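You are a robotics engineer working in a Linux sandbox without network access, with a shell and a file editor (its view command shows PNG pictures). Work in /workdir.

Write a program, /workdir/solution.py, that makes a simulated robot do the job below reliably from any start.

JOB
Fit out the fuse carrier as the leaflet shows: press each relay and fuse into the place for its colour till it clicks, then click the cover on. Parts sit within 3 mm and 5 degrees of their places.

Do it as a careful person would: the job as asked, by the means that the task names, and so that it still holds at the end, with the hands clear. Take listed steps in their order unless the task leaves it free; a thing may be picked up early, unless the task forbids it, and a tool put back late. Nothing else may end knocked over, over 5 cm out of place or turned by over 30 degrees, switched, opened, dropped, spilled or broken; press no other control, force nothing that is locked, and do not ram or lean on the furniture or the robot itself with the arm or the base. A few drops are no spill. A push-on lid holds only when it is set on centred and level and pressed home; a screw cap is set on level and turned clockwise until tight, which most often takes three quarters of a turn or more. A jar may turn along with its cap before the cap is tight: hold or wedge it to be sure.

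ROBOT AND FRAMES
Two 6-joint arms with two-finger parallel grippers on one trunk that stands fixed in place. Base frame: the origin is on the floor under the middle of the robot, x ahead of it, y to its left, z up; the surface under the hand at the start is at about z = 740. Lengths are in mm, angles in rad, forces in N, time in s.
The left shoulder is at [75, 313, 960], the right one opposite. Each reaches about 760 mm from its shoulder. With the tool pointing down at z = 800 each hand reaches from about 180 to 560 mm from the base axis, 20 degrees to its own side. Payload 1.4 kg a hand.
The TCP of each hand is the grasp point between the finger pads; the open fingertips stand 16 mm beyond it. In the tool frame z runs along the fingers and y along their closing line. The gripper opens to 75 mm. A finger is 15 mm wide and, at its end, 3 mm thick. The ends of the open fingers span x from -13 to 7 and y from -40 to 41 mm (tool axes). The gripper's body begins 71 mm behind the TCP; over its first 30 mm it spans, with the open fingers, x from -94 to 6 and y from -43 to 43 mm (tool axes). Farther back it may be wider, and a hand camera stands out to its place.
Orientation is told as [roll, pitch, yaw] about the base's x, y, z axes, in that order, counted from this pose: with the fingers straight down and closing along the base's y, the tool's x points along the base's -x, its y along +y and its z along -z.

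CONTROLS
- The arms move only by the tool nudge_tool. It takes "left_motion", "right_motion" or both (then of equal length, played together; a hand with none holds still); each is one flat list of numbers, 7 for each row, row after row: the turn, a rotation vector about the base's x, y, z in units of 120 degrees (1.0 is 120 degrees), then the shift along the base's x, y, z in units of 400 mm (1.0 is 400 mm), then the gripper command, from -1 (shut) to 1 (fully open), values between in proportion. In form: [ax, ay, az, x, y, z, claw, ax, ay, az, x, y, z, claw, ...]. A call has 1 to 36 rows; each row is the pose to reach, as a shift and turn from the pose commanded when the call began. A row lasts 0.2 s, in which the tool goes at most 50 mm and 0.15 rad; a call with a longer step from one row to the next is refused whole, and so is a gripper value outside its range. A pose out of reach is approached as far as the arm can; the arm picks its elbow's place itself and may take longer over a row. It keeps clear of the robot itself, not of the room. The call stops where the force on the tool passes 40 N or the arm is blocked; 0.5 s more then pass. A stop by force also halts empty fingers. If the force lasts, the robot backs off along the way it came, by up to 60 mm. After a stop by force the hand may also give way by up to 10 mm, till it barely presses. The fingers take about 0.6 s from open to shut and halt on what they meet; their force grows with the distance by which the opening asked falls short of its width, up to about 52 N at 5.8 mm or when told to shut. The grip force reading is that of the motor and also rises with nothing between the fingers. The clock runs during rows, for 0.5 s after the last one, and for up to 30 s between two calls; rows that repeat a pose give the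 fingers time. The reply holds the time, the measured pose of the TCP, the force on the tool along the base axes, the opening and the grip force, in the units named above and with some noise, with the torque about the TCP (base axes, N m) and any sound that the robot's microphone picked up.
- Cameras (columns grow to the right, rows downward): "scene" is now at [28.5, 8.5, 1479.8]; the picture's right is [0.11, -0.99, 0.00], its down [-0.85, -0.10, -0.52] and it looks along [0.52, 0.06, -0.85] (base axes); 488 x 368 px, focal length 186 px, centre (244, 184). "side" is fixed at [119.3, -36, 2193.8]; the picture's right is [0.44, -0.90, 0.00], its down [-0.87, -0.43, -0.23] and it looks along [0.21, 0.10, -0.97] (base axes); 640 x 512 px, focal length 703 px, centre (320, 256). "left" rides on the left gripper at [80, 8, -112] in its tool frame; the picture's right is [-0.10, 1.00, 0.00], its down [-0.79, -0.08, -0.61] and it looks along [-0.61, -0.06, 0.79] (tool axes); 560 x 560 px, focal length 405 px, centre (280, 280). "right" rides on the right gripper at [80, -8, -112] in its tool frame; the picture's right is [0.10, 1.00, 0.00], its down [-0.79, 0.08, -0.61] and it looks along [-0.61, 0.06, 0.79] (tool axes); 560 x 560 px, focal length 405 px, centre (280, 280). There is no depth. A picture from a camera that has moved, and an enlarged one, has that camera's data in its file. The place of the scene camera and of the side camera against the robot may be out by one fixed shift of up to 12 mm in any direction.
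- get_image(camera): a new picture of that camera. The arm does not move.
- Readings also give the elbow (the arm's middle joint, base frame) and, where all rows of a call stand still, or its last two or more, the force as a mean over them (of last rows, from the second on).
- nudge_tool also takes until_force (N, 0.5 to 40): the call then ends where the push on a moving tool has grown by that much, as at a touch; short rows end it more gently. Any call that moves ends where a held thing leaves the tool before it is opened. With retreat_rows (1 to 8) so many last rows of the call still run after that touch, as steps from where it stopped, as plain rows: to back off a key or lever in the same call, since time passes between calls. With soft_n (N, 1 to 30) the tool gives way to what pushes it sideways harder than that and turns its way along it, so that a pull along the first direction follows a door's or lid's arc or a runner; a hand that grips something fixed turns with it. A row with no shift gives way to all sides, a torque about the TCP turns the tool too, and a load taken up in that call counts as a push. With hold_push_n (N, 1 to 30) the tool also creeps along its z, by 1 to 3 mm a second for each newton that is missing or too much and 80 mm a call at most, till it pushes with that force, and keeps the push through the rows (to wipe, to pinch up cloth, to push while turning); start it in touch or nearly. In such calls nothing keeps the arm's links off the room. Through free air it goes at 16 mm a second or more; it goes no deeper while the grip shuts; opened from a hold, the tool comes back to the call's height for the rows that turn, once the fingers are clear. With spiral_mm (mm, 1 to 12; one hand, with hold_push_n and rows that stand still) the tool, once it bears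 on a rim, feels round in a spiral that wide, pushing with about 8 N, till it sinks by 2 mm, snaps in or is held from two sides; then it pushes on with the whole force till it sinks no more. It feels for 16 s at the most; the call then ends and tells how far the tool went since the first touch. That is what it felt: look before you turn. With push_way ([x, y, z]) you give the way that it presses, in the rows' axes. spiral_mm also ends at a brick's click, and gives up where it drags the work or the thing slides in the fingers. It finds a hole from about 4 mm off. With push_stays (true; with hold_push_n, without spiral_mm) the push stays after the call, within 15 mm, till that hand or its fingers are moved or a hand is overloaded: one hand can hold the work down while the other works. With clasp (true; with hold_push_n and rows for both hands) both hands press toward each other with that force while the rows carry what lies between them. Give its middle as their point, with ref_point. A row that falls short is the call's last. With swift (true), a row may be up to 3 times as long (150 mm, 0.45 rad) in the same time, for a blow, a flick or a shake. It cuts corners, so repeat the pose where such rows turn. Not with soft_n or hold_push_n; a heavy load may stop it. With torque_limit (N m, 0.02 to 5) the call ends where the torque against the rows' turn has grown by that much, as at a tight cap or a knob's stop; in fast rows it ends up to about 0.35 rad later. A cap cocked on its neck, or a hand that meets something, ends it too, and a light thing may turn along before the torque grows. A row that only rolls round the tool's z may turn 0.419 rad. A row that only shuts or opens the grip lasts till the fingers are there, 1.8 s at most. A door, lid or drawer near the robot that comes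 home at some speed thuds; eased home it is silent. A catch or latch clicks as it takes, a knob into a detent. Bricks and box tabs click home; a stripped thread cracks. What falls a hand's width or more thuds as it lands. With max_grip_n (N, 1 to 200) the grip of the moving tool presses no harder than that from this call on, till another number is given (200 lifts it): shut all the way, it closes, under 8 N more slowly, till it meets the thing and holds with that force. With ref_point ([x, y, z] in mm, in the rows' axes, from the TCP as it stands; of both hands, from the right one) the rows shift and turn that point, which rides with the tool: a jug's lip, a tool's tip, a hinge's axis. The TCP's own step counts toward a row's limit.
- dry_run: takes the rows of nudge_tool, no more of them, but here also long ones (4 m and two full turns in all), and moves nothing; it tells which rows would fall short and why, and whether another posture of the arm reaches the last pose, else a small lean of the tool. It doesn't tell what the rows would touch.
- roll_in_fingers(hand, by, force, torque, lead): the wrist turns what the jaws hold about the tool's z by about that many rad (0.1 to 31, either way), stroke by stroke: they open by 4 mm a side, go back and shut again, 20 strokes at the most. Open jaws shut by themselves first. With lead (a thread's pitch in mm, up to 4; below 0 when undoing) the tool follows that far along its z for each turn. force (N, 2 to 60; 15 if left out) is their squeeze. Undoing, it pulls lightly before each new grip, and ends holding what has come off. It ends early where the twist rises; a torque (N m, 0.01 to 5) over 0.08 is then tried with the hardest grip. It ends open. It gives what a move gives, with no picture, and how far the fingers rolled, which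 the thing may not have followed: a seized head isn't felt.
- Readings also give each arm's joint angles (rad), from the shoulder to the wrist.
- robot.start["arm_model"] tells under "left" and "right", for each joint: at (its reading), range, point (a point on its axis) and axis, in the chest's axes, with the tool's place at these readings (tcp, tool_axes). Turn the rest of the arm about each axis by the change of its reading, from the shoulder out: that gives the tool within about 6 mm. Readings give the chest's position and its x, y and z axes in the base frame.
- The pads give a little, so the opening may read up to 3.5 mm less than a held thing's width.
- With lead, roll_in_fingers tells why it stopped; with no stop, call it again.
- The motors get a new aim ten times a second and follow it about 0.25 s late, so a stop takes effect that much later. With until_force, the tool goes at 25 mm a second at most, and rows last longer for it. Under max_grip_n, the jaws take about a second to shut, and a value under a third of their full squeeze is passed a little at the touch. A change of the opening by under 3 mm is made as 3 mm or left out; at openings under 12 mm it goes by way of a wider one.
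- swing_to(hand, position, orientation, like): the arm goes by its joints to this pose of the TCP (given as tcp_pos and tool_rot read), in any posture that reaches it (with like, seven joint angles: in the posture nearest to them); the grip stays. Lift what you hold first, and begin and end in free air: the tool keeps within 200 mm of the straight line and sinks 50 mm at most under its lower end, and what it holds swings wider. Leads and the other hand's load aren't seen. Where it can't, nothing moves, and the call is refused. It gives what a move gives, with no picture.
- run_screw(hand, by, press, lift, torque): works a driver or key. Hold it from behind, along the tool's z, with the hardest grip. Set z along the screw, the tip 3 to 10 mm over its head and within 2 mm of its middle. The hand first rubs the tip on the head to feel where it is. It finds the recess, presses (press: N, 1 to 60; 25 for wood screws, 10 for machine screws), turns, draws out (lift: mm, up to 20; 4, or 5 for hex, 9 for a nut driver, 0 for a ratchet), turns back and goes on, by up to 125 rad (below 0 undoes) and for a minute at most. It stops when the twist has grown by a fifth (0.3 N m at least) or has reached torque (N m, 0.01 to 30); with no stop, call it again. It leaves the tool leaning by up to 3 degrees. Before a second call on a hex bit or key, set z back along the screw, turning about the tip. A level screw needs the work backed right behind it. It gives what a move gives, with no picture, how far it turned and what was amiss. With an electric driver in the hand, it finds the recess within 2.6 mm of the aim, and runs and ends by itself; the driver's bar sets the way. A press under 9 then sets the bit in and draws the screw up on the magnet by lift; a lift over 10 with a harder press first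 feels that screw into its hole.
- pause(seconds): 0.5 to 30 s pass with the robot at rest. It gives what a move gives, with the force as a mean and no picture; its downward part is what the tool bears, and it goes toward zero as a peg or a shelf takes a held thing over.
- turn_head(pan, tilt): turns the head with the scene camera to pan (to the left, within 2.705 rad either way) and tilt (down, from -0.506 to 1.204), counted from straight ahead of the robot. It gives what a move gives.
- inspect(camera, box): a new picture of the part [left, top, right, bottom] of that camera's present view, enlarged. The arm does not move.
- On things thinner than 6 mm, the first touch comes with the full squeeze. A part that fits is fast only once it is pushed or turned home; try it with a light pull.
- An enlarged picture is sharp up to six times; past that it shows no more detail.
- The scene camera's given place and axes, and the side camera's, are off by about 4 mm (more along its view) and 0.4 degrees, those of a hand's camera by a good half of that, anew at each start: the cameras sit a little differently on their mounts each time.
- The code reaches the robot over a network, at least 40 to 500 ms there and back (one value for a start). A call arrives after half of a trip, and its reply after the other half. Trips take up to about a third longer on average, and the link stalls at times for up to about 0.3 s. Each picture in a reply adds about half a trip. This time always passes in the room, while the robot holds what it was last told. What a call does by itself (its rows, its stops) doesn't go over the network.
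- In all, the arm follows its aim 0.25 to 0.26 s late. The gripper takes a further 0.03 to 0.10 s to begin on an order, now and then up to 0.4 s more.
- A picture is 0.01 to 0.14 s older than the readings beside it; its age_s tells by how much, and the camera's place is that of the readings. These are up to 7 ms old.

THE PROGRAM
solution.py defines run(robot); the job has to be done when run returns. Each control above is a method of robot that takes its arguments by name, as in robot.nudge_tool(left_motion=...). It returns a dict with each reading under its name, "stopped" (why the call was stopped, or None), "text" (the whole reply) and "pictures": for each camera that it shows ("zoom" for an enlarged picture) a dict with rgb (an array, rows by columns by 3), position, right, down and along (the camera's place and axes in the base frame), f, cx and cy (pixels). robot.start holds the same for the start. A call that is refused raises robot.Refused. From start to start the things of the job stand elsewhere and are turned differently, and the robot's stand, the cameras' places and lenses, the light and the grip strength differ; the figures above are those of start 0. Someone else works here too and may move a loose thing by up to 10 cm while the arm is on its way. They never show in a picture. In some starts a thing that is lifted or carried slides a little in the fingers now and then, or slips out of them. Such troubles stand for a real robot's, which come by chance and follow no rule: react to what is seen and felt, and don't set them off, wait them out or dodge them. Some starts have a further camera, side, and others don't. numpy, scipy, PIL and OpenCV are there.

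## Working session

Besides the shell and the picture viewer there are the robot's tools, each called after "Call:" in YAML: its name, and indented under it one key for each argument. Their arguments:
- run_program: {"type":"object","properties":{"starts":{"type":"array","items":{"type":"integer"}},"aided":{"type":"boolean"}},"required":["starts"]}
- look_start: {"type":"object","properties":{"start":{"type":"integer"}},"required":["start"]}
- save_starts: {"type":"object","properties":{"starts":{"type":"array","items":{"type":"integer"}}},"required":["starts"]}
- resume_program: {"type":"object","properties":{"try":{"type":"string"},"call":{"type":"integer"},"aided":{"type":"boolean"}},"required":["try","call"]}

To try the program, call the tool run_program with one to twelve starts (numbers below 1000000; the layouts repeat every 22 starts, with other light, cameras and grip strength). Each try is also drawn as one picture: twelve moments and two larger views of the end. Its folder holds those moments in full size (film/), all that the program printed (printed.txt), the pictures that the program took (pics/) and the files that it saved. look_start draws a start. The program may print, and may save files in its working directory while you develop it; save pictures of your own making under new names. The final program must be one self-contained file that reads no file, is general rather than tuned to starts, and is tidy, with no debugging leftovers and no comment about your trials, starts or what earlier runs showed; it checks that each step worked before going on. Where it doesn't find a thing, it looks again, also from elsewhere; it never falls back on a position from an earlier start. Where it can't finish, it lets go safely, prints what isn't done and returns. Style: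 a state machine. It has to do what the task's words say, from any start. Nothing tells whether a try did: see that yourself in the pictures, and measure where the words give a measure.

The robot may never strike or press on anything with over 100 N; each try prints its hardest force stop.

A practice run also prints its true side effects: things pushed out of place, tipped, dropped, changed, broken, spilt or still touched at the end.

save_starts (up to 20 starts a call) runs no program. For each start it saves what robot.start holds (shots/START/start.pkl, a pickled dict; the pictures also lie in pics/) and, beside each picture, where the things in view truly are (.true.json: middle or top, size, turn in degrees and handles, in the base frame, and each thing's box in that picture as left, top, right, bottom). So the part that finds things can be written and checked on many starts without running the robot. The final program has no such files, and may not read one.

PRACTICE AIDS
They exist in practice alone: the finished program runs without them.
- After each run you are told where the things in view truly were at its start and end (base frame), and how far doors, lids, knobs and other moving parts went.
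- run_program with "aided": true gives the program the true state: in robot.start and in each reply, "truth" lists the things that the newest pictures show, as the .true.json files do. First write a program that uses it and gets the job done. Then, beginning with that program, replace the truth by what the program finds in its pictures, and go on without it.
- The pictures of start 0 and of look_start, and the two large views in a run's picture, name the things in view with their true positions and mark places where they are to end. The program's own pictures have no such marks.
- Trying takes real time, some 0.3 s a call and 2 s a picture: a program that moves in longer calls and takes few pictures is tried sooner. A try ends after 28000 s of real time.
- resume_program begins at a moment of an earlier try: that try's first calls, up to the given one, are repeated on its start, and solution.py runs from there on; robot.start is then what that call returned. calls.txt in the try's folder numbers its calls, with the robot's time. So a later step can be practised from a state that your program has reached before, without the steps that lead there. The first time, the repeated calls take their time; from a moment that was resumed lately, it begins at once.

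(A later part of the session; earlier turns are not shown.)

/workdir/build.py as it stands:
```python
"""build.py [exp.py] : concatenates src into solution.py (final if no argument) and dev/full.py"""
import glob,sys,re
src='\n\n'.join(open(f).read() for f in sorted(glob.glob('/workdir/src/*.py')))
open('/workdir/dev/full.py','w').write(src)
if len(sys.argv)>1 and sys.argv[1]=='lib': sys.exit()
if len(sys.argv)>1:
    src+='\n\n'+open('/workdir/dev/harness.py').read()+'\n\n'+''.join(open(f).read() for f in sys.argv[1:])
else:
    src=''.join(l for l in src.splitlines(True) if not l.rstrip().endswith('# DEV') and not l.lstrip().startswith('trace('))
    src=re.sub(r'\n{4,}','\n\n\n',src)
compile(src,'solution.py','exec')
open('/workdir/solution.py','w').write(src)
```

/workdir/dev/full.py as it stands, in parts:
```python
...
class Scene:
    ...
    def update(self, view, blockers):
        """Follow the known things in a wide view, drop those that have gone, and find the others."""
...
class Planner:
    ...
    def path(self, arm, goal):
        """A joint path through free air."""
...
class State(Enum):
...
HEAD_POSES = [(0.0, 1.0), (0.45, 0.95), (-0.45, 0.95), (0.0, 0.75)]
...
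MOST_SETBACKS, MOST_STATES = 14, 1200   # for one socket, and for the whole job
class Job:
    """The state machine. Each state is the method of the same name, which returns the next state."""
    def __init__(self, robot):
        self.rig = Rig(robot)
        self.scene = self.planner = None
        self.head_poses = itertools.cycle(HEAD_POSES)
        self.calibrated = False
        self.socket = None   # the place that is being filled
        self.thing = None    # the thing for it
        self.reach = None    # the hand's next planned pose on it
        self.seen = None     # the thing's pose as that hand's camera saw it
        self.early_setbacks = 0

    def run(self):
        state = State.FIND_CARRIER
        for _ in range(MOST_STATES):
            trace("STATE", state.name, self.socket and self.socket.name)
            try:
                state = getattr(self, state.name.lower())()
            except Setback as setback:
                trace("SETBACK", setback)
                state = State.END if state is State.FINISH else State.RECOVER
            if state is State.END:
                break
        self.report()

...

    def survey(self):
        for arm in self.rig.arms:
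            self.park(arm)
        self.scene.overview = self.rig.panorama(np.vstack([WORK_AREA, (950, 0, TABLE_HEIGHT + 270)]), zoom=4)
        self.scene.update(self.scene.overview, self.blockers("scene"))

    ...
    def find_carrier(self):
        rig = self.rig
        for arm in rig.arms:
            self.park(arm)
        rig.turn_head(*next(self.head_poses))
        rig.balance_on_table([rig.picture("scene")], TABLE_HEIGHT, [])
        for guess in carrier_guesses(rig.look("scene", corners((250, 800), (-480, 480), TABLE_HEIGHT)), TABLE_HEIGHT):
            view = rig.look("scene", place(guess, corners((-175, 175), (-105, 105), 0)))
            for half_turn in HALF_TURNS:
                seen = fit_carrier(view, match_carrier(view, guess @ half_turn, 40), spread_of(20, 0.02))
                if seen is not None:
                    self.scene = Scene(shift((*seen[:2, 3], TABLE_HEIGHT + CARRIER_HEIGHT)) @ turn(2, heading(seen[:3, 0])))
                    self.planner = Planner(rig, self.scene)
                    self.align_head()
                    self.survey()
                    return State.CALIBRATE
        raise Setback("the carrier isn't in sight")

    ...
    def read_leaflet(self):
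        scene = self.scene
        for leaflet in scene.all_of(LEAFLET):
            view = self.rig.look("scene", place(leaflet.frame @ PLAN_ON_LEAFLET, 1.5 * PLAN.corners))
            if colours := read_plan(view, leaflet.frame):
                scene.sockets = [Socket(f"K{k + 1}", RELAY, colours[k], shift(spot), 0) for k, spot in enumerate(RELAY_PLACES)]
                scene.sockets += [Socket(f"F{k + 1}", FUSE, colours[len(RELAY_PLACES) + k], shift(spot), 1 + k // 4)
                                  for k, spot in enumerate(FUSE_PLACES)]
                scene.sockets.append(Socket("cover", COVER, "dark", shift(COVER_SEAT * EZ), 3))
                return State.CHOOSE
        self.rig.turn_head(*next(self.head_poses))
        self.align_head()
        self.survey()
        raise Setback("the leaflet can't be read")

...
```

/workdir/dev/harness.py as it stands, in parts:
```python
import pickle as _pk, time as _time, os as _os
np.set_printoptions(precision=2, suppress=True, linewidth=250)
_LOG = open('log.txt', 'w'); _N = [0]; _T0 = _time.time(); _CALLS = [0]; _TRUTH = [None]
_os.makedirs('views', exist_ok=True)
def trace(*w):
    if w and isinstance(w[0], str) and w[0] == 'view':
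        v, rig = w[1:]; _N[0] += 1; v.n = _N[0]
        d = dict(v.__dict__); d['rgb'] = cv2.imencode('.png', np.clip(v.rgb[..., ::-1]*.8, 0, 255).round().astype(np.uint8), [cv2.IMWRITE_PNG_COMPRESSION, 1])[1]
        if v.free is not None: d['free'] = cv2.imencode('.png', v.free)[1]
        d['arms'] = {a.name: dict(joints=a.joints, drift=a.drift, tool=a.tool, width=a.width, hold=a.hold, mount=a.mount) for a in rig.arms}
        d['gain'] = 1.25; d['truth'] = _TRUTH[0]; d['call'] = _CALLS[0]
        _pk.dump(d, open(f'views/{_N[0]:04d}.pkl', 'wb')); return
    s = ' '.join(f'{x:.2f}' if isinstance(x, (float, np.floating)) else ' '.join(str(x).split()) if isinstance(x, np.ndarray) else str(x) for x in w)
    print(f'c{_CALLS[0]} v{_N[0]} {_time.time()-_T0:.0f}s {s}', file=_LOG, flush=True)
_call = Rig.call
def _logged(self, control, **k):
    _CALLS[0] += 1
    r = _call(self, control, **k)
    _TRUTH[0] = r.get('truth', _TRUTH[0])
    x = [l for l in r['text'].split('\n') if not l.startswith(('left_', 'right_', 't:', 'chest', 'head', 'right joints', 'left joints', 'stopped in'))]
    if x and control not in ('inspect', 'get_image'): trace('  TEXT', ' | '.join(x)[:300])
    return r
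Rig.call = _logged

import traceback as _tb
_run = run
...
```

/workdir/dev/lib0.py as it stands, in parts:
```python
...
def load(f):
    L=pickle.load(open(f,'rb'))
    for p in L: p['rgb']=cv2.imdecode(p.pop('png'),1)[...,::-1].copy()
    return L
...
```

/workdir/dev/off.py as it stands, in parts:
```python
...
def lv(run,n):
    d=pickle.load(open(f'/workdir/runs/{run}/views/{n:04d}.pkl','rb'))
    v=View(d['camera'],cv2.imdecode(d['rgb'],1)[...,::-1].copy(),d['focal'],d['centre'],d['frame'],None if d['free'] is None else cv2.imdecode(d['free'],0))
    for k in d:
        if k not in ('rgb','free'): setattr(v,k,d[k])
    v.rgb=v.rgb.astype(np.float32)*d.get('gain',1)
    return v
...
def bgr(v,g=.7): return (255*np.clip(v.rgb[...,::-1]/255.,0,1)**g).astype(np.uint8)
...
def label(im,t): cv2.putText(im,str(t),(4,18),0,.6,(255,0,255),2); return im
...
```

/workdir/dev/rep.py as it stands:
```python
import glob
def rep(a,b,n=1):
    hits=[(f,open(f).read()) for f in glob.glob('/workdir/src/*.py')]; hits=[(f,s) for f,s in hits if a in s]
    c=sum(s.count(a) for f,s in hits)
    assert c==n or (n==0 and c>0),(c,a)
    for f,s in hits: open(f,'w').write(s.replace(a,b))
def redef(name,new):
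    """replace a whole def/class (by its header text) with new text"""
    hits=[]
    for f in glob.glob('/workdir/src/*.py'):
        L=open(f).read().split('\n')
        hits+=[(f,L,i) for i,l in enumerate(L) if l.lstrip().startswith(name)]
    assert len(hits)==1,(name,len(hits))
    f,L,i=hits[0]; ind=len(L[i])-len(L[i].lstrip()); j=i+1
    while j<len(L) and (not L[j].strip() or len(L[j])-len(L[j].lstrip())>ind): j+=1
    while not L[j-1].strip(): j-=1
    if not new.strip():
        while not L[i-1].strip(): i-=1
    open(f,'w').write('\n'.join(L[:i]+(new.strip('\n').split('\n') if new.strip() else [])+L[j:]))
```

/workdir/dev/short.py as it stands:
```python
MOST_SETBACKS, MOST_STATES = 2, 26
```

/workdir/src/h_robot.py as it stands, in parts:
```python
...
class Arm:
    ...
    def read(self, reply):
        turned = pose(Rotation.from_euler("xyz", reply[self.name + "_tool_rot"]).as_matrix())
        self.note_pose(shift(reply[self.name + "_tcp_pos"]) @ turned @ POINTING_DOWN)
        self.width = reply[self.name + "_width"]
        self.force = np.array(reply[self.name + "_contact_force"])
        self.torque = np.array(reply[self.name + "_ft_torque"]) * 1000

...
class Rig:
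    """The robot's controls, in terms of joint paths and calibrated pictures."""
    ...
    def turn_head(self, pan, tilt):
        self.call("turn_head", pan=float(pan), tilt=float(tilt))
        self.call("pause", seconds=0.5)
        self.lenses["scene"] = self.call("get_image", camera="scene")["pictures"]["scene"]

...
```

View /workdir/runs/014_start0/film.png

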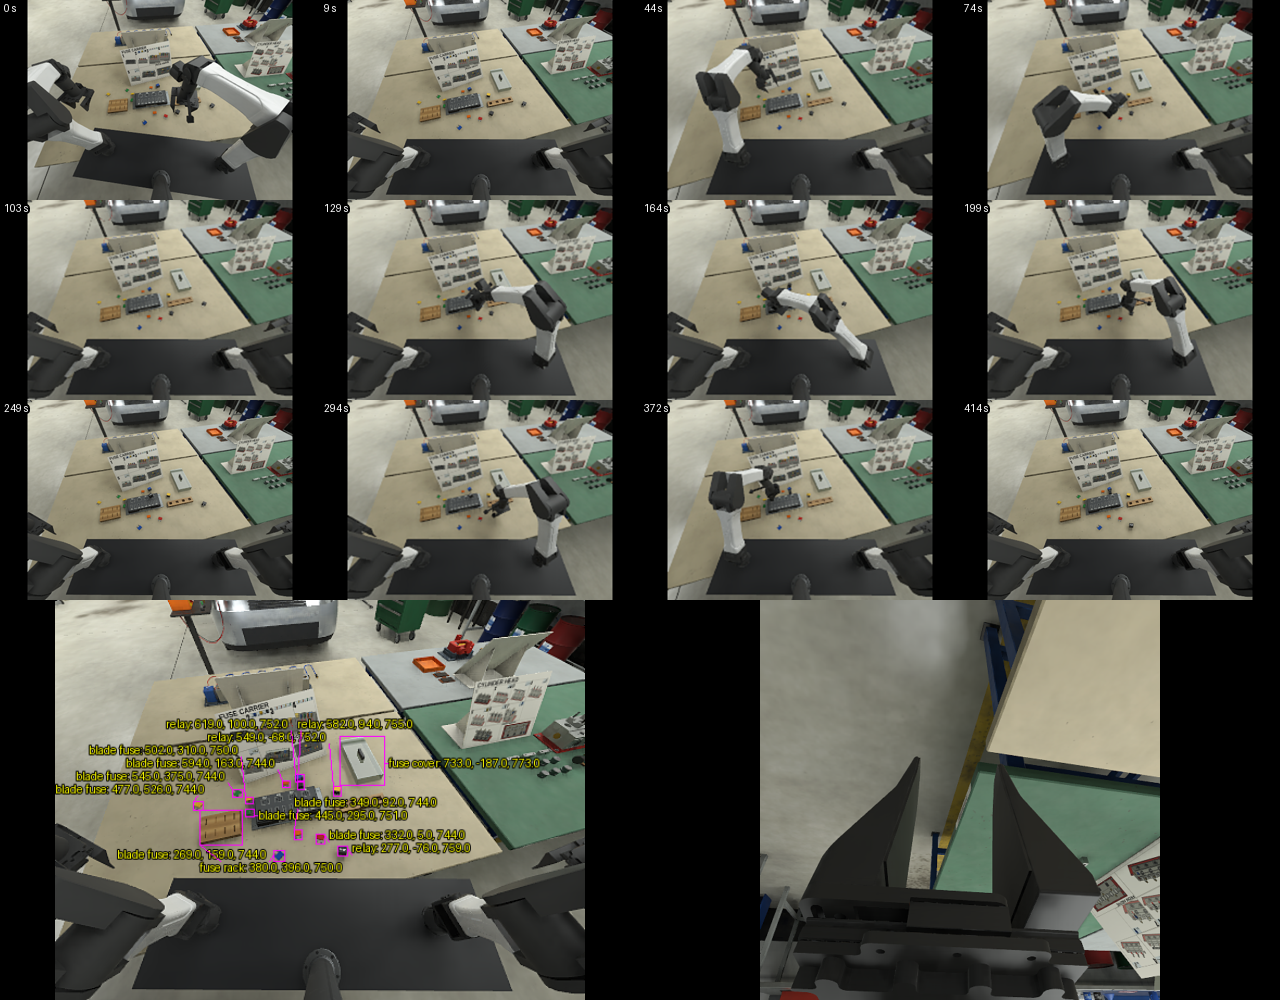

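```bash
cd /workdir && cat dev/mont.py && cat > dev/show.py <<'E'
from off import *
run=sys.argv[1]; ims=[]
for n in sys.argv[2:]:
    v=lv(run,int(n)); im=bgr(v); k=420/max(im.shape[:2]); im=cv2.resize(im,None,fx=k,fy=k,interpolation=cv2.INTER_AREA)
    o=np.zeros((420,420,3),np.uint8); o[:im.shape[0],:im.shape[1]]=im; ims.append(label(o,f'{n} {v.camera}'))
c=3 if len(ims)!=4 else 2
while len(ims)%c: ims.append(ims[0]*0)
cv2.imwrite('/workdir/v/m1.png',np.vstack([np.hstack(ims[i:i+c]) for i in range(0,len(ims),c)]))
E
cd dev && python3 show.py 014_start0 37 38 40 48 59 60; python3 -c "
from off import *
for n in (37,38,39,40,47,48,49,50,60):
    v=lv('014_start0',n); print(n,[(a['joints'],a['tool'][:3,3]) for a in v.arms.values()])
    print([ (t['middle']) for t in v.truth if t['name']=='relay'] if v.truth else None)
" 2>&1 | cut -c1-250; sed -n 110,118p ../runs/014_start0/calls.txt | cut -c1-200
```

```text
import sys,cv2,numpy as np
def mont(ims,cols,out=None,size=None):
    if size: ims=[cv2.resize(i,size,interpolation=cv2.INTER_AREA if size[0]<i.shape[1] else cv2.INTER_CUBIC) for i in ims]
    h=max(i.shape[0] for i in ims);w=max(i.shape[1] for i in ims)
    rows=(len(ims)+cols-1)//cols
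    M=np.zeros((rows*h,cols*w,3),np.uint8)
    for k,i in enumerate(ims):
        M[k//cols*h:k//cols*h+i.shape[0],k%cols*w:k%cols*w+i.shape[1]]=i
    if out: cv2.imwrite(out,M)
    return M
if __name__=='__main__':
    mont([cv2.imread(f) for f in sys.argv[3:]],int(sys.argv[2]),sys.argv[1])
Traceback (most recent call last):
  File "<string>", line 5, in <module>
    print([ (t['middle']) for t in v.truth if t['name']=='relay'] if v.truth else None)
             ~^^^^^^^^^^
KeyError: 'middle'
37 [(array([-0.93,  0.88,  1.86, -0.78,  0.07, -1.27]), array([ 391.98, -197.94,  826.05])), (array([-0.16,  0.63,  1.82,  0.73,  0.51,  0.96]), array([ 421.9 , -245.47,  822.99]))]
110 233.2 s nudge_tool
111 236.0 s nudge_tool
112 238.9 s nudge_tool
113 239.2 s inspect
114 243.7 s nudge_tool
115 244.8 s nudge_tool
116 249.1 s nudge_tool
117 249.3 s get_image
118 249.7 s inspect
```

View /workdir/v/m1.png

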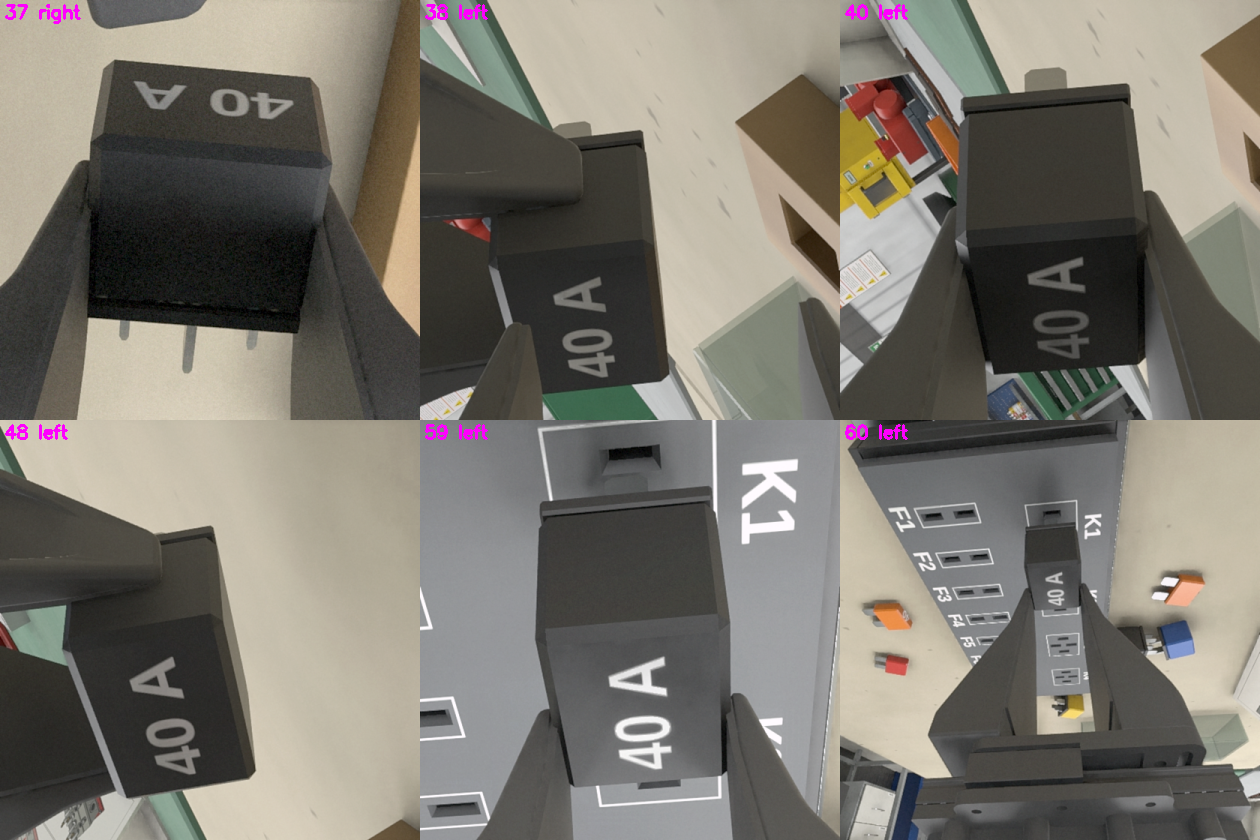

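```bash
cd /workdir && cat src/b_kinematics.py src/i_calibration.py; sed -n 1,60p src/d_carrier.py
```

```text
# -------------------------------------------------------------- kinematics

UPPER_ARM, FOREARM, ELBOW_BEND = 264.0, 252.2, 0.2402
SHOULDER_OUT, WRIST = 20.0, 74.0
WRIST_TO_TCP = np.array([44.0, 0.0, 166.5])
STIFFNESS = np.array([80, 80, 80, 10, 10, 10]) * 1000.0   # N mm / rad
JOINT_LOW = np.array([-2.0, -1.0, ELBOW_BEND + 0.12, -1.52, -1.45, -2.03])
JOINT_HIGH = np.array([2.0, 2.0, 2.85, 1.52, 1.45, 2.03])
POINTING_DOWN = turn(1, np.pi)


def link_frames(base, joints):
    """The frames at the six joints and, last, at the TCP."""
    q = np.moveaxis(np.asarray(joints), -1, 0)
    steps = [shift(base) @ turn(2, q[0]),
             shift(EX * SHOULDER_OUT) @ turn(1, q[1]),
             shift(EZ * UPPER_ARM) @ turn(1, q[2] - ELBOW_BEND),
             shift(EZ * FOREARM) @ turn(1, q[3] + ELBOW_BEND),
             shift(EZ * WRIST) @ turn(0, -q[4]),
             turn(2, q[5]),
             shift(WRIST_TO_TCP)]
    return list(itertools.accumulate(steps, np.matmul))


def forward(base, joints):
    return link_frames(base, joints)[-1]


def solve_joints(base, tool):
    """Joint angles for tool poses; the elbow lies below its range where a pose is too far."""
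    wrist = place(tool, -WRIST_TO_TCP) - base
    azimuth = heading(wrist)
    local = turn(2, -azimuth) @ tool
    pitch = np.arctan2(local[..., 0, 2], local[..., 2, 2]) % (2 * np.pi)
    sway = np.arcsin(np.clip(local[..., 1, 2], -1, 1))
    roll = heading((turn(0, sway) @ turn(1, -pitch) @ local)[..., :3, 0])
    out = length(wrist[..., :2]) - SHOULDER_OUT - WRIST * np.sin(pitch)
    up = wrist[..., 2] - WRIST * np.cos(pitch)
    cosine = (out ** 2 + up ** 2 - UPPER_ARM ** 2 - FOREARM ** 2) / (2 * UPPER_ARM * FOREARM)
    bend = np.arccos(np.clip(cosine, -1, 1)) - np.maximum(cosine - 1, 0)
    shoulder = np.arctan2(out, up) - np.arctan2(FOREARM * np.sin(bend), UPPER_ARM + FOREARM * np.cos(bend))
    elbow = bend + ELBOW_BEND
    return np.stack([azimuth, shoulder, elbow, pitch - shoulder - elbow, sway, roll], -1)


def joint_room(joints):
    """How far the nearest joint is from the end of its range."""
    return np.minimum(joints - JOINT_LOW, JOINT_HIGH - joints).min(-1)


def jacobian(base, joints, point):
    """Shift of a point on the tool and turn of the tool for each joint, 6 x 6."""
    frames = np.array(link_frames(base, joints)[:6])
    axes = np.einsum("nij,nj->ni", frames[:, :3, :3], [EZ, EY, EY, EY, -EX, EZ])
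    return np.vstack([np.cross(axes, point - frames[:, :3, 3]).T, axes.T])


def gravity_load(base, joints):
    """Rough torque of the arm's own weight on each joint, as a share of its usual most."""
    frames = link_frames(base, joints)
    masses = [(1.2, 1, 132.0), (1.0, 2, 126.0), (0.45, 3, 37.0), (0.4, 4, 0.0), (0.6, 5, 70.0)]
    loads = []
    for joint, (axis, most) in enumerate(zip([EZ, EY, EY, EY, -EX, EZ], [1, 1100, 600, 150, 50, 1])):
        lever = sum(mass * (place(frames[link], EZ * along) - frames[joint][..., :3, 3])
                    for mass, link, along in masses if link >= joint)
        loads.append((np.cross(lever, -EZ) * (frames[joint][..., :3, :3] @ axis)).sum(-1) / most)
    return np.stack(loads, -1)
# ------------------------------------------------------------- calibration

class Calibration:
    """Fits both arms' errors and the carrier's pose to all sightings of the carrier."""

    SIGHTING_SPREAD = np.array([0.6, 0.6, 0.6, 0.003, 0.003, 0.003])
    CARRIER_SPREAD = np.array([15.0, 15.0, 3.0, 0.03])

    def __init__(self, arms, carrier):
        self.arms = arms
        self.first_guess = self.carrier = carrier
        self.correction = np.zeros(4)
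        self.sightings = {arm.name: [] for arm in arms}
        self.fingertips = {}

    def add(self, arm, view, carrier):
        self.sightings[arm.name].append((arm.joints, arm.drift, inverse(view.frame) @ carrier))

    def carrier_at(self, correction):
        x, y, z, yaw = correction * self.CARRIER_SPREAD
        return self.first_guess @ shift((x, y, z)) @ turn(2, yaw)

    def solve(self):
        data = {}
        for arm in self.arms:
            if self.sightings[arm.name]:
                joints, drifts, seen = map(np.array, zip(*self.sightings[arm.name]))
                data[arm.name] = joints, gravity_load(arm.base, joints), drifts, seen

        def residuals(unknowns):
            back = inverse(self.carrier_at(unknowns[:4]))
            out = [unknowns]
            for arm, (offset, sag, play, seat) in zip(self.arms, unknowns[4:].reshape(2, 4, 6) * ARM_PRIOR):
                mount = arm.drawn_mount @ from_twist(seat)
                if arm.name in data:
                    joints, loads, drifts, seen = data[arm.name]
                    tools = forward(arm.base, joints + offset + sag * loads + play * drifts)
                    misses = (to_twist(back @ tools @ mount @ seen) / self.SIGHTING_SPREAD).ravel()
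                    out.append(misses / (1 + (misses / 8) ** 2) ** 0.25)
                if arm.name in self.fingertips:
                    out.append((place(mount, self.fingertips[arm.name]) - FINGER_CORNER) / 0.25)
            return np.concatenate(out)

        start = np.concatenate([self.correction] + [(arm.errors / ARM_PRIOR).ravel() for arm in self.arms])
        unknowns = least_squares(residuals, start, method="lm", xtol=1e-3, ftol=1e-3).x
        self.correction = unknowns[:4]
        self.carrier = self.carrier_at(self.correction)
        for arm, errors in zip(self.arms, unknowns[4:].reshape(2, 4, 6)):
            arm.errors = errors * ARM_PRIOR
# ------------------------------------------------------------- the carrier
# Its frame lies in the middle of its top, x from F1 to F8 and y toward the relays.

CARRIER_HEIGHT = 40.0
CARRIER_HALF = np.array([125.0, 58.5])
RELAY_PITCH, FUSE_PITCH = 56.0, 28.0
RELAY_PLACES = vectors(RELAY_PITCH * (np.arange(4) - 1.5), 26.5)
FUSE_PLACES = vectors(FUSE_PITCH * (np.arange(8) - 3.5), -26.5)


def printed_strokes():
    """The straight white strokes on the carrier: x0, y0, x1, y1 and width."""
    def outline(x, y):
        return [(-x, -y, x, -y, 0.8), (-x, y, x, y, 0.8), (-x, -y, -x, y, 0.8), (x, -y, x, y, 0.8)]

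    letter_k = [(-6.15, 16.6, -6.15, 25.2, 1.8)]
    letter_f = [(-5.74, -28.5, -5.74, -20.0, 1.8), (-4.7, -20.2, -0.3, -20.2, 1.4), (-4.7, -24.2, -0.5, -24.2, 1.4)]
    marks = [(RELAY_PLACES, outline(15.8, 12.8) + letter_k), (FUSE_PLACES, outline(5.33, 15.35) + letter_f)]
    return np.vstack([np.array(strokes) + (x, y, x, y, 0) for places, strokes in marks for x, y, _ in places])


def print_samples():
    """Points along the strokes, with each stroke's direction and width."""
    rows = []
    for x0, y0, x1, y1, width in printed_strokes():
        start, run = vectors(x0, y0), vectors(x1 - x0, y1 - y0)
        count = max(1, int(length(run) / 2.5))
        rows += [np.r_[start + run * (i + 0.5) / count, unit(run), width] for i in range(count)]
    rows = np.array(rows)
    return rows[:, :3], rows[:, 3:6], rows[:, 6]


def print_template():
    """The carrier's top at one pixel to the mm."""
    image = np.zeros((112 * 4, 244 * 4), np.float32)
    for x0, y0, x1, y1, width in np.round((printed_strokes() + (122, 56, 122, 56, 0)) * 4).astype(int):
        cv2.line(image, (x0, y0), (x1, y1), 1, width)
    return blur(cv2.resize(image, (244, 112), interpolation=cv2.INTER_AREA), 1.3)


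PRINT_POINTS, PRINT_DIRECTIONS, PRINT_WIDTHS = print_samples()
PRINT_TEMPLATE = print_template()


def match_carrier(view, frame, reach):
    """Slide the print over the picture, up to `reach` mm from a guess; gives a better guess."""
    half = np.array([122, 56]) + reach
    x, y = np.meshgrid(*(np.arange(-h, h, 0.5) + 0.25 for h in half))
    pixels = view.pixels(place(frame, vectors(x, y)))
    white = np.log(sample(view.rgb.min(-1).astype(np.float32), pixels) + 20)
    ridges = np.minimum(white - cv2.morphologyEx(white, cv2.MORPH_OPEN, np.ones((9, 9))), 0.45)
    seen = view.shows(pixels)
    layers = np.dstack([ridges * seen, seen]).astype(np.float32)
    layers = blur(cv2.resize(layers, tuple(2 * half), interpolation=cv2.INTER_AREA), 1)
    template = PRINT_TEMPLATE - PRINT_TEMPLATE.mean()
    steps = np.arange(-(reach // 10), reach // 10 + 1)
    best = (-np.inf, None, None)
    for yaw, scale in itertools.product(2 * DEG * steps, 1 + 0.015 * steps[steps % 2 == 0]):
        linear = turn(2, yaw)[:2, :2] * scale
        warp = np.column_stack([linear, half - 0.5 - linear @ (half - 0.5)])
```

```bash
cd /workdir/dev && python3 -c "
from off import *
for n in (37,38,39,40,47,48,49,50,52,60):
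    v=lv('014_start0',n); print(n,[(a['joints'],a['tool'][:3,3]) for a in v.arms.values()])
print(v.truth[:2])
" 2>&1 | sed 's/array//g' | cut -c1-450; sed -n 1,40p ../src/a_geometry.py; head -c 1500 ../runs/014_start0/printed.txt; ls ../runs/014_start0
```

```text
37 [(([-0.93,  0.88,  1.86, -0.78,  0.07, -1.27]), ([ 391.98, -197.94,  826.05])), (([-0.16,  0.63,  1.82,  0.73,  0.51,  0.96]), ([ 421.9 , -245.47,  822.99]))]
38 [(([-0.93,  0.88,  1.86, -0.78,  0.06, -1.27]), ([ 391.14, -198.93,  826.44])), (([-0.16,  0.63,  1.82,  0.73,  0.51,  0.96]), ([ 421.9 , -245.47,  822.99]))]
39 [(([-0.93,  0.9 ,  1.8 , -0.78,  0.05, -1.27]), ([ 399.41, -210.93,  834.33])), (([-0.16,  0.62,  1.82,  0.73,  0.51,  0.97]), ([ 421.67, -245.38,  822.98]))]
40 [(([-0.93,  0.96,  1.69, -0.73,  0.05, -1.28]), ([ 410.63, -224.89,  827.96])), (([-1.19, -0.31,  1.9 ,  1.3 ,  0.  ,  0.01]), ([ 138.13, -488.93, 1020.77]))]
47 [(([-0.77,  0.95,  1.72, -0.64, -0.39, -1.17]), ([ 410.69, -180.93,  808.68])), (([-0.18,  0.51,  2.09,  0.56,  0.41,  1.33]), ([ 391.06, -251.83,  803.59]))]
48 [(([-0.77,  0.95,  1.72, -0.63, -0.39, -1.17]), ([ 409.61, -182.16,  809.38])), (([-0.18,  0.51,  2.09,  0.56,  0.41,  1.33]), ([ 391.06, -251.83,  803.59]))]
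49 [(([-0.82,  0.99,  1.68, -0.67, -0.42, -1.25]), ([ 385.88, -208.89,  813.  ])), (([-0.18,  0.51,  2.09,  0.56,  0.41,  1.33]), ([ 390.63, -251.85,  803.42]))]
50 [(([-0.83,  1.05,  1.59, -0.68, -0.41, -1.26]), ([ 396.2 , -226.69,  813.14])), (([-1.19, -0.31,  1.9 ,  1.31,  0.  ,  0.01]), ([ 137.21, -487.13, 1022.16]))]
52 [(([-0.14,  0.65,  1.51,  0.85, -0.33,  1.09]), ([485.81, 223.59, 840.43])), (([-1.19, -0.31,  1.9 ,  1.31,  0.  ,  0.01]), ([ 137.11, -487.12, 1022.15]))]
60 [(([-0.14,  0.65,  1.52,  0.87, -0.32,  1.09]), ([479.16, 227.71, 835.98])), (([-1.19, -0.31,  1.9 ,  1.31,  0.  ,  0.01]), ([ 137.12, -487.24, 1022.17]))]
[{'name': 'blade fuse', 'centre': [445.0, 295.0, 751.0], 'size': [9.0, 29.0, 34.0], 'yaw': 104.0, 'tilt': 108, 'foot_top_z': [740.0, 761.0]}, {'name': 'blade fuse', 'centre': [477.0, 526.0, 744.0], 'size': [9.0, 29.0, 34.0], 'yaw': 159.0, 'tilt': 90, 'foot_top_z': [740.0, 749.0]}]
"""Fit out a fuse carrier with two arms: relays, then fuses, then the cover.

The print on the carrier serves as the target on which both arms and the head
camera are calibrated. A part that lies on its side is picked up by one hand
and taken over from its top by the other, which sets it into its place under
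the eye of its own camera and presses it home.

Lengths are in mm and angles in rad. A pose is a 4 x 4 matrix.
"""
import itertools
from dataclasses import dataclass, field, replace
from enum import Enum, auto

import cv2
import numpy as np
from scipy.optimize import least_squares
from scipy.spatial import ConvexHull
from scipy.spatial.distance import cdist
from scipy.spatial.transform import Rotation

# ---------------------------------------------------------------- geometry

EX, EY, EZ = np.eye(3)
DEG = np.pi / 180


def unit(v):
    return v / np.maximum(np.linalg.norm(v, axis=-1, keepdims=True), 1e-12)


def length(v):
    return np.linalg.norm(v, axis=-1)


def pose(rotation=np.eye(3), position=(0, 0, 0)):
    rotation, position = np.asarray(rotation), np.asarray(position)
    out = np.zeros(np.broadcast_shapes(rotation.shape[:-2], position.shape[:-1]) + (4, 4))
    out[..., :3, :3], out[..., :3, 3], out[..., 3, 3] = rotation, position, 1
    return out

Not done: K1, K2, K3, K4, F1, F2, F3, F4, F5, F6, F7, F8, cover
cal.pkl
calls.txt
film
film.png
log.txt
pics
printed.txt
solution.py
views
```

```bash
cd /workdir && python3 - <<'E'
s=open('dev/harness.py').read()
i=s.index('import traceback as _tb')
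s=s[:i]+'''import traceback as _tb, gzip as _gz, types as _ty
_os.makedirs('states', exist_ok=True)
_MOVES = open('moves.pkl', 'wb')
_send = Rig.send
def _sent(self, arm, aims, **k):
    q0, a0, parts = arm.joints, arm.aim, arm.lag.parts.copy()
    r = _send(self, arm, aims, **k)
    _pk.dump(dict(call=_CALLS[0], arm=arm.name, q0=q0, aim0=a0, aims=np.array(aims), q1=arm.joints, stopped=r, parts=parts, force=arm.force, torque=arm.torque, width=arm.width, opening=arm.opening, t=self.reply['t'], goal=getattr(arm, 'goal', None)), _MOVES); _MOVES.flush()
    arm.goal = None
    return r
Rig.send = _sent
_follow = Rig.follow
def _followed(self, arm, path, *a, **k):
    arm.goal = np.atleast_2d(path)[-1]
    return _follow(self, arm, path, *a, **k)
Rig.follow = _followed
exec(open('/workdir/dev/snap.py').read()) if False else None
SNAP
_trace = trace
def trace(*w):
    if w and isinstance(w[0], str) and w[0] == 'STATE' and JOB.calibrated:
        save_job(f'states/{_CALLS[0]:04d}_{w[1]}.pkl', JOB, globals())
        w += (f't={JOB.rig.reply["t"]:.0f}',)
    _trace(*w)

def resumed(robot, path):
    job = load_job(path, robot, globals()); globals()['JOB'] = job
    name = _os.path.basename(path)[:-4]
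    _CALLS[0] = int(name[:4]); job.state = State[name[5:]]
    _TRUTH[0] = robot.start.get('truth')
    return job

def finish_job(job):
    try: job.run()
    except Exception:
        trace('CRASH', _tb.format_exc()); raise

def run(robot):
    job = Job(robot); globals()['JOB'] = job
    finish_job(job)
'''
s=s.replace("exec(open('/workdir/dev/snap.py').read()) if False else None\n","")
open('dev/harness.py','w').write(s)
open('dev/snap.py','w').write('''
import pickle as _pk
def _named(G):
    d = {k: v for k, v in G.items() if isinstance(v, (type, G['Shape'])) and not k.startswith('_') and (not isinstance(v, type) or v.__module__ == G['Job'].__module__)}
    d.update({f'RACK{i}': r for i, r in enumerate(G['RACKS'])}); d.update({f'State.{s.name}': s for s in G['State']})
    return d
def save_job(path, job, G):
    ids = {id(v): k for k, v in _named(G).items()}; ids[id(job.rig.robot)] = 'robot'
    def make(cls): pass
    class P(_pk.Pickler):
        def persistent_id(self, o):
            if id(o) in ids: return ids[id(o)]
            if isinstance(o, np.ndarray) and o.ndim == 3 and o.shape[2] == 3 and o.size > 3e5:
                return ('img', o.dtype.str, cv2.imencode('.jpg', np.clip(o * .8, 0, 255).astype(np.uint8), [cv2.IMWRITE_JPEG_QUALITY, 60])[1].tobytes())
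    P(open(path, 'wb')).dump(job)
def load_job(path, robot, G):
    named = _named(G); named['robot'] = robot
    class U(_pk.Unpickler):
        def persistent_load(self, k):
            if isinstance(k, tuple): return np.clip(cv2.imdecode(np.frombuffer(k[2], np.uint8), 1) * 1.25, 0, 255).astype(k[1])
            return named[k]
    return U(open(path, 'rb')).load()
''')
b=open('build.py').read()
b=b.replace("open('/workdir/dev/harness.py').read()","open('/workdir/dev/harness.py').read().replace('SNAP',open('/workdir/dev/snap.py').read())")
open('build.py','w').write(b)
import sys; sys.path.insert(0,'dev')
from rep import *
rep('''        self.head_poses = itertools.cycle(HEAD_POSES)
''','''        self.state = State.FIND_CARRIER
        self.head_turns = 0
''')
rep('''        state = State.FIND_CARRIER
        for _ in range(MOST_STATES):
            trace("STATE", state.name, self.socket and self.socket.name)
            try:
                state = getattr(self, state.name.lower())()
            except Setback as setback:
                trace("SETBACK", setback)
                state = State.END if state is State.FINISH else State.RECOVER
            if state is State.END:
''','''        for _ in range(MOST_STATES):
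            trace("STATE", self.state.name, self.socket and self.socket.name)
            try:
                self.state = getattr(self, self.state.name.lower())()
            except Setback as setback:
                trace("SETBACK", setback)
                self.state = State.END if self.state is State.FINISH else State.RECOVER
            if self.state is State.END:
''')
rep("        rig.turn_head(*next(self.head_poses))","        self.turn_head()")
rep("self.rig.turn_head(*next(self.head_poses))","self.turn_head()")
rep('''    def survey(self):''','''    def turn_head(self):
        self.rig.turn_head(*HEAD_POSES[self.head_turns % len(HEAD_POSES)])
        self.head_turns += 1

    def survey(self):''')
rep("dataclass, field, replace","dataclass, replace")
E
cat >> dev/off.py <<'E'
exec(open('/workdir/dev/snap.py').read())
def lj(run,call):
    f=sorted(glob.glob(f'/workdir/runs/{run}/states/{call:04d}_*.pkl' if isinstance(call,int) else f'/workdir/runs/{run}/states/{call}.pkl'))[0]
    return load_job(f,None,vars(full))
def moves(run):
    f=open(f'/workdir/runs/{run}/moves.pkl','rb'); out=[]
    while True:
        try: out.append(pickle.load(f))
        except EOFError: return out
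E
grep -n "replace(" src/*.py | head -3; grep -n "def trace" -A3 src/*.py
cat > dev/x5.py <<'E'
def run(robot):
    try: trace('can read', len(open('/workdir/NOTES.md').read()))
    except Exception as e: trace('cannot read', e)
    trace(_os.getcwd(), __name__, Job.__module__)
    job = Job(robot); globals()['JOB'] = job
    save_job('a.pkl', job, globals()); j = load_job('a.pkl', robot, globals()); trace('ok', j.state)
E
python3 build.py dev/x5.py
```

```text
src/a_geometry.py:172:def trace(*words):  # DEV
src/a_geometry.py-173-    pass  # DEV
```

Call:
run_program:
  starts: [0]
  aided: true

```text
start 0: the program ran to its end; ended at 0 s after 0 calls; force stops 0; side effects: none; picture: runs/015_start0/film.png
truly, at the start (base frame, mm): blade fuse middle [445.0, 295.0, 751.0], turned 104.0 degrees; blade fuse middle [477.0, 526.0, 744.0], turned 159.0 degrees; blade fuse middle [332.0, 5.0, 744.0], turned 164.0 degrees; blade fuse middle [349.0, 92.0, 744.0], turned -167.0 degrees; blade fuse middle [269.0, 159.0, 744.0], turned -129.0 degrees; blade fuse middle [545.0, 375.0, 744.0], turned -118.0 degrees; blade fuse middle [594.0, 163.0, 744.0], turned 179.0 degrees; blade fuse middle [502.0, 310.0, 750.0], turned 17.0 degrees; relay middle [464.0, -360.0, 752.0], turned 56.0 degrees; relay middle [549.0, -68.0, 752.0], turned 77.0 degrees; relay middle [381.0, -81.0, 752.0], turned -24.0 degrees; relay middle [617.0, 99.0, 752.0], turned 123.0 degrees; fuse cover middle [733.0, -187.0, 773.0], turned 15.0 degrees; fuse rack middle [380.0, 396.0, 750.0], turned -76.0 degrees; relay rack middle [487.0, -164.0, 750.0], turned -76.0 degrees
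truly, at the end (base frame, mm): blade fuse middle [445.0, 295.0, 751.0], turned 104.0 degrees; blade fuse middle [477.0, 526.0, 744.0], turned 159.0 degrees; blade fuse middle [332.0, 5.0, 744.0], turned 164.0 degrees; blade fuse middle [349.0, 92.0, 744.0], turned -167.0 degrees; blade fuse middle [269.0, 159.0, 744.0], turned -129.0 degrees; blade fuse middle [545.0, 375.0, 744.0], turned -118.0 degrees; blade fuse middle [594.0, 163.0, 744.0], turned 179.0 degrees; blade fuse middle [502.0, 310.0, 750.0], turned 17.0 degrees; relay middle [464.0, -360.0, 752.0], turned 56.0 degrees; relay middle [549.0, -68.0, 752.0], turned 77.0 degrees; relay middle [381.0, -81.0, 752.0], turned -24.0 degrees; relay middle [617.0, 99.0, 752.0], turned 123.0 degrees; fuse cover middle [733.0, -187.0, 773.0], turned 15.0 degrees; fuse rack middle [380.0, 396.0, 750.0], turned -76.0 degrees; relay rack middle [487.0, -164.0, 750.0], turned -76.0 degrees
```

```bash
cd /workdir && cat runs/015_start0/log.txt
```

```text
c0 v0 0s can read 2811
c0 v0 0s /workdir/runs/015_start0 <run_path> <run_path>
c0 v0 0s ok State.FIND_CARRIER
```

```bash
cd /workdir && echo "MOST_SETBACKS, MOST_STATES = 2, 18" > dev/short.py && python3 build.py dev/short.py
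```

```text
(no output)
```

Call:
run_program:
  starts: [0]
  aided: true

```text
start 0: the program ran to its end; ended at 346 s after 154 calls; force stops 0; side effects: none; picture: runs/016_start0/film.png
truly, at the start (base frame, mm): blade fuse middle [445.0, 295.0, 751.0], turned 104.0 degrees; blade fuse middle [477.0, 526.0, 744.0], turned 159.0 degrees; blade fuse middle [332.0, 5.0, 744.0], turned 164.0 degrees; blade fuse middle [349.0, 92.0, 744.0], turned -167.0 degrees; blade fuse middle [269.0, 159.0, 744.0], turned -129.0 degrees; blade fuse middle [545.0, 375.0, 744.0], turned -118.0 degrees; blade fuse middle [594.0, 163.0, 744.0], turned 179.0 degrees; blade fuse middle [502.0, 310.0, 750.0], turned 17.0 degrees; relay middle [464.0, -360.0, 752.0], turned 56.0 degrees; relay middle [549.0, -68.0, 752.0], turned 77.0 degrees; relay middle [381.0, -81.0, 752.0], turned -24.0 degrees; relay middle [617.0, 99.0, 752.0], turned 123.0 degrees; fuse cover middle [733.0, -187.0, 773.0], turned 15.0 degrees; fuse rack middle [380.0, 396.0, 750.0], turned -76.0 degrees; relay rack middle [487.0, -164.0, 750.0], turned -76.0 degrees
truly, at the end (base frame, mm): blade fuse middle [445.0, 295.0, 751.0], turned 104.0 degrees; blade fuse middle [477.0, 526.0, 744.0], turned 159.0 degrees; blade fuse middle [332.0, 5.0, 744.0], turned 164.0 degrees; blade fuse middle [349.0, 92.0, 744.0], turned -167.0 degrees; blade fuse middle [269.0, 159.0, 744.0], turned -129.0 degrees; blade fuse middle [545.0, 375.0, 744.0], turned -118.0 degrees; blade fuse middle [594.0, 163.0, 744.0], turned 179.0 degrees; blade fuse middle [502.0, 310.0, 750.0], turned 17.0 degrees; relay middle [464.0, -360.0, 752.0], turned 56.0 degrees; relay middle [549.0,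 -68.0, 752.0], turned 77.0 degrees; relay middle [476.0, 229.0, 788.0], turned 105.0 degrees; relay middle [617.0, 99.0, 752.0], turned 123.0 degrees; fuse cover middle [733.0, -187.0, 773.0], turned 15.0 degrees; fuse rack middle [380.0, 396.0, 750.0], turned -76.0 degrees
Not done: K1, K2, K3, K4, F1, F2, F3, F4, F5, F6, F7, F8, cover
```

```bash
cd /workdir && cat > dev/lg <<'E'
#!/bin/bash
# lg RUN [from-call] [to-call]
awk -v a=${2:-0} -v b=${3:-999999} '{c=substr($1,2)+0} c>=a && c<=b' /workdir/runs/$1/log.txt | grep -v -E "  found|  no |  path|  carrier|  examined" | cut -c1-220
E
chmod +x dev/lg; dev/lg 016_start0 74
```

```text
c74 v29 114s calibrated [474.25 143.81 780.12] [(array([-1.42,  0.53, -0.71, -0.28,  4.2 ,  2.47]), array([-3.45,  0.49,  3.8 ])), (array([-0.23, -0.09, -0.19, -0.7 ,  0.61,  0.24]), array([ 0.97,  1.57, -2.95]))]
c75 v30 115s STATE READ_LEAFLET None t=185
c76 v31 115s leaflet 0.98 0.87 ['black', 'yellow', 'black', 'blue', 'green', 'yellow', 'red', 'orange', 'blue', 'green', 'orange', 'yellow']
c76 v31 115s STATE CHOOSE None t=185
c89 v33 130s STATE APPROACH K1 t=185
c89 v33 130s   reach right black [378.72 -82.92 757.2 ] 36.00 [90.]
c91 v34 136s   seen 0.72 0.90 1.00 [ 13.17 -6.57 -21.36 30.56 74.65 1.94] -1.87
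c91 v34 136s   reach right black [380.47 -86.21 752.12] 42.00 [90.]
c93 v35 137s   seen 0.80 0.94 1.00 [ 0.11 1.59 -1.78 0.25 0.06 0.32] -1.87
c93 v35 137s STATE GRASP K1 t=207
c94 v35 138s   settle [-0.19 -1.13 0.18]
c96 v35 139s   at grasp [ 1.21 -0.02 -0.24 0.17 -0.46 -0.03] [ 0. -0.5 0.7]
c98 v35 142s STATE DECIDE K1 t=216
c99 v36 143s   hold right 29.00 0.81 0.95 0.84 [-0.59 0.22 -0.45 -0.36 0.16 0.18]
c99 v36 143s   held [0] [89.49] [0.89] [-0.27 1.74 12.72] inf
c99 v36 143s   handover 0.83 [0.21 0.21 0.27]
c99 v36 143s STATE HAND_OVER K1 t=216
c102 v37 153s   hold right 29.00 0.84 0.94 0.83 [-0.95 0.21 1.64 -0.16 -2.57 -0.34]
c103 v38 154s   taker sees 0.88 0.96 0.57 [-1.66 -1.01 10.73 -1.05 0.26 -0.27]
c104 v38 155s   settle [-2.97 -0.81 -2.76]
c105 v38 156s   settle [-1.35 -1.77 1.75]
c106 v38 157s   settle [-1.15 -1.64 1.28]
c107 v39 158s   taker sees 0.90 0.95 0.54 [-1.48 -0.68 0.34 -0.2 -0.03 -0.19]
c108 v39 159s   settle [-1.36 -1.54 -0.91]
c109 v39 160s   settle [-0.23 -0.75 0.04]
c113 v39 166s STATE DECIDE K1 t=246
c114 v40 166s   hold left 23.00 0.88 1.00 0.82 [-1.71 0.1 0.54 0.06 -0.57 0.18]
c114 v40 166s   held [1] [-14.46] [0.95] [-1.85 -0.11 13.66] 0.18
c114 v40 166s STATE SET_IN K1 t=246
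c117 v41 172s   hold left 23.00 0.84 0.91 0.82 [-0.14 0.01 0.11 0.14 -0.2 0.03]
c119 v42 174s   settle [ 1.32 -0.51 1.02]
c120 v42 175s   settle [ 0.36 -1.08 -0.9 ]
c121 v42 176s   settle [-0.02 -1.24 0.82]
c122 v42 177s   settle [0.49 0.31 0.75]
c123 v42 179s   lowered 0 3.49 [-0.1 -0.75 7.61 -0.08 -0.07 0.21] [-0.7 0.4 1.3]
c123 v42 179s STATE PRESS K1 t=263
c124 v42 182s   push 14.00 0 [ 0.41 -0.54 4.21 -0.14 -0.26 0.26] [0.4 0.4 2.7]
c125 v42 186s   TEXT heard: snap
c125 v42 186s   push 22.00 0 [ 0.38 -0.76 0.13 -0.07 -0.13 0.07] [-0.1 -0.1 0.4]
c126 v42 189s   push 30.00 0 [ 0.81 -0.98 -0.09 -0.14 -0.04 0.02] [-1.4 -0.4 1.1]
c127 v42 192s   push 36.00 0 [ 0.57 -1.42 -0.06 -0.27 -0.06 -0.04] [-0.7 0. 0.3]
c129 v42 194s STATE CHECK K1 t=284
c131 v44 195s   sits K1 False 0.85 0.00 0.85 [-0.03 0.03 -0.08 0.15 -0.02 0.43]
c131 v44 195s STATE PRESS_AGAIN K1 t=284
c133 v44 197s   settle [ 0.04 0.64 -0.56]
c135 v44 201s   push 14.00 0 [ 0.42 0.61 2.01 0.1 0.11 -0.21] [ 0.5 -0.1 1.4]
c136 v44 205s   push 22.00 0 [-0.18 0.6 2.12 0.09 0.02 -0.07] [-1.1 1.1 -0.1]
c137 v44 209s   push 30.00 0 [ 0.35 0.54 1.69 0.09 0.01 -0.06] [ 0.4 -0.1 4. ]
c138 v44 214s   push 36.00 0 [ 0.83 0.19 2. 0.07 -0.04 -0.03] [0.9 0.6 3.4]
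c140 v44 216s STATE CHECK K1 t=313
c142 v46 218s   sits K1 False 0.86 0.27 0.83 [ 0.3 0.1 -0.67 0.23 -0.24 0.56]
c142 v46 218s STATE PRESS_AGAIN K1 t=313
c144 v46 219s   settle [0.34 0.25 0.22]
c146 v46 226s   push 14.00 0 [ 0.31 -0.25 1.68 -0.05 -0.13 0.08] [ 1.2 -0.6 2.3]
c147 v46 231s   push 22.00 0 [ 0.1 0.27 1.93 0.03 -0.22 0.13] [0. 0.8 1.8]
c148 v46 236s   push 30.00 0 [ 0.58 -0.12 1.97 -0.05 -0.14 0.1 ] [0.4 0.5 1.4]
c149 v46 241s   push 36.00 0 [ 0.03 -0.19 1.91 -0.03 -0.24 -0.08] [ 0.4 -0.7 3.4]
c151 v46 243s STATE CHECK K1 t=341
c153 v48 244s   sits K1 False 0.86 0.11 0.83 [ 0.31 0.12 -0.68 0.25 -0.27 0.58]
c153 v48 244s STATE PRESS_AGAIN K1 t=341
c153 v48 244s STATE FINISH K1 t=341
```

```bash
cd /workdir && cat > dev/x5.py <<'E'
def run(robot):
    def rel(r): return [(t['centre'], t['yaw'], t.get('tilt')) for t in r['truth'] if t['name']=='relay' and t['centre'][2]>770]
    r = robot.inspect(camera='left', box=[220, 60, 400, 240])
    cv2.imwrite('z.png', r['pictures']['zoom']['rgb'][..., ::-1]); trace(rel(r))
    r = robot.pause(seconds=1); trace(r['text'])
E
python3 build.py dev/x5.py
```

```text
(no output)
```

Call:
resume_program:
  try: "014_start0"
  call: 210
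  aided: true

```text
start 0: the program ran to its end; ended at 397 s after 2 calls; force stops 0; side effects: relay is still touched; picture: runs/017_start0/film.png
truly, at the start (base frame, mm): blade fuse middle [445.0, 295.0, 751.0], turned 104.0 degrees; blade fuse middle [477.0, 526.0, 744.0], turned 159.0 degrees; blade fuse middle [332.0, 5.0, 744.0], turned 164.0 degrees; blade fuse middle [349.0, 92.0, 744.0], turned -167.0 degrees; blade fuse middle [269.0, 159.0, 744.0], turned -129.0 degrees; blade fuse middle [545.0, 375.0, 744.0], turned -118.0 degrees; blade fuse middle [594.0, 163.0, 744.0], turned 179.0 degrees; blade fuse middle [502.0, 310.0, 750.0], turned 17.0 degrees; relay middle [464.0, -360.0, 752.0], turned 56.0 degrees; relay middle [549.0, -68.0, 752.0], turned 77.0 degrees; relay middle [381.0, -81.0, 752.0], turned -24.0 degrees; relay middle [617.0, 99.0, 752.0], turned 123.0 degrees; fuse cover middle [733.0, -187.0, 773.0], turned 15.0 degrees; fuse rack middle [380.0, 396.0, 750.0], turned -76.0 degrees; relay rack middle [487.0, -164.0, 750.0], turned -76.0 degrees
truly, at the end (base frame, mm): blade fuse middle [445.0, 295.0, 751.0], turned 104.0 degrees; blade fuse middle [477.0, 526.0, 744.0], turned 159.0 degrees; blade fuse middle [332.0, 5.0, 744.0], turned 164.0 degrees; blade fuse middle [349.0, 92.0, 744.0], turned -167.0 degrees; blade fuse middle [269.0, 159.0, 744.0], turned -129.0 degrees; blade fuse middle [545.0, 375.0, 744.0], turned -118.0 degrees; blade fuse middle [594.0, 163.0, 744.0], turned 179.0 degrees; blade fuse middle [502.0, 310.0, 750.0], turned 17.0 degrees; relay middle [479.0, 229.0, 800.0], turned 104.0 degrees; relay middle [549.0, -68.0, 752.0], turned 77.0 degrees; relay middle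 [582.0, 94.0, 755.0], turned -168.0 degrees; relay middle [619.0, 100.0, 752.0], turned 125.0 degrees; fuse cover middle [733.0, -187.0, 773.0], turned 15.0 degrees; fuse rack middle [380.0, 396.0, 750.0], turned -76.0 degrees; leaflet middle [775.0, 202.0, 873.0], turned -64.0 degrees; relay rack middle [487.0, -164.0, 750.0], turned -76.0 degrees
```

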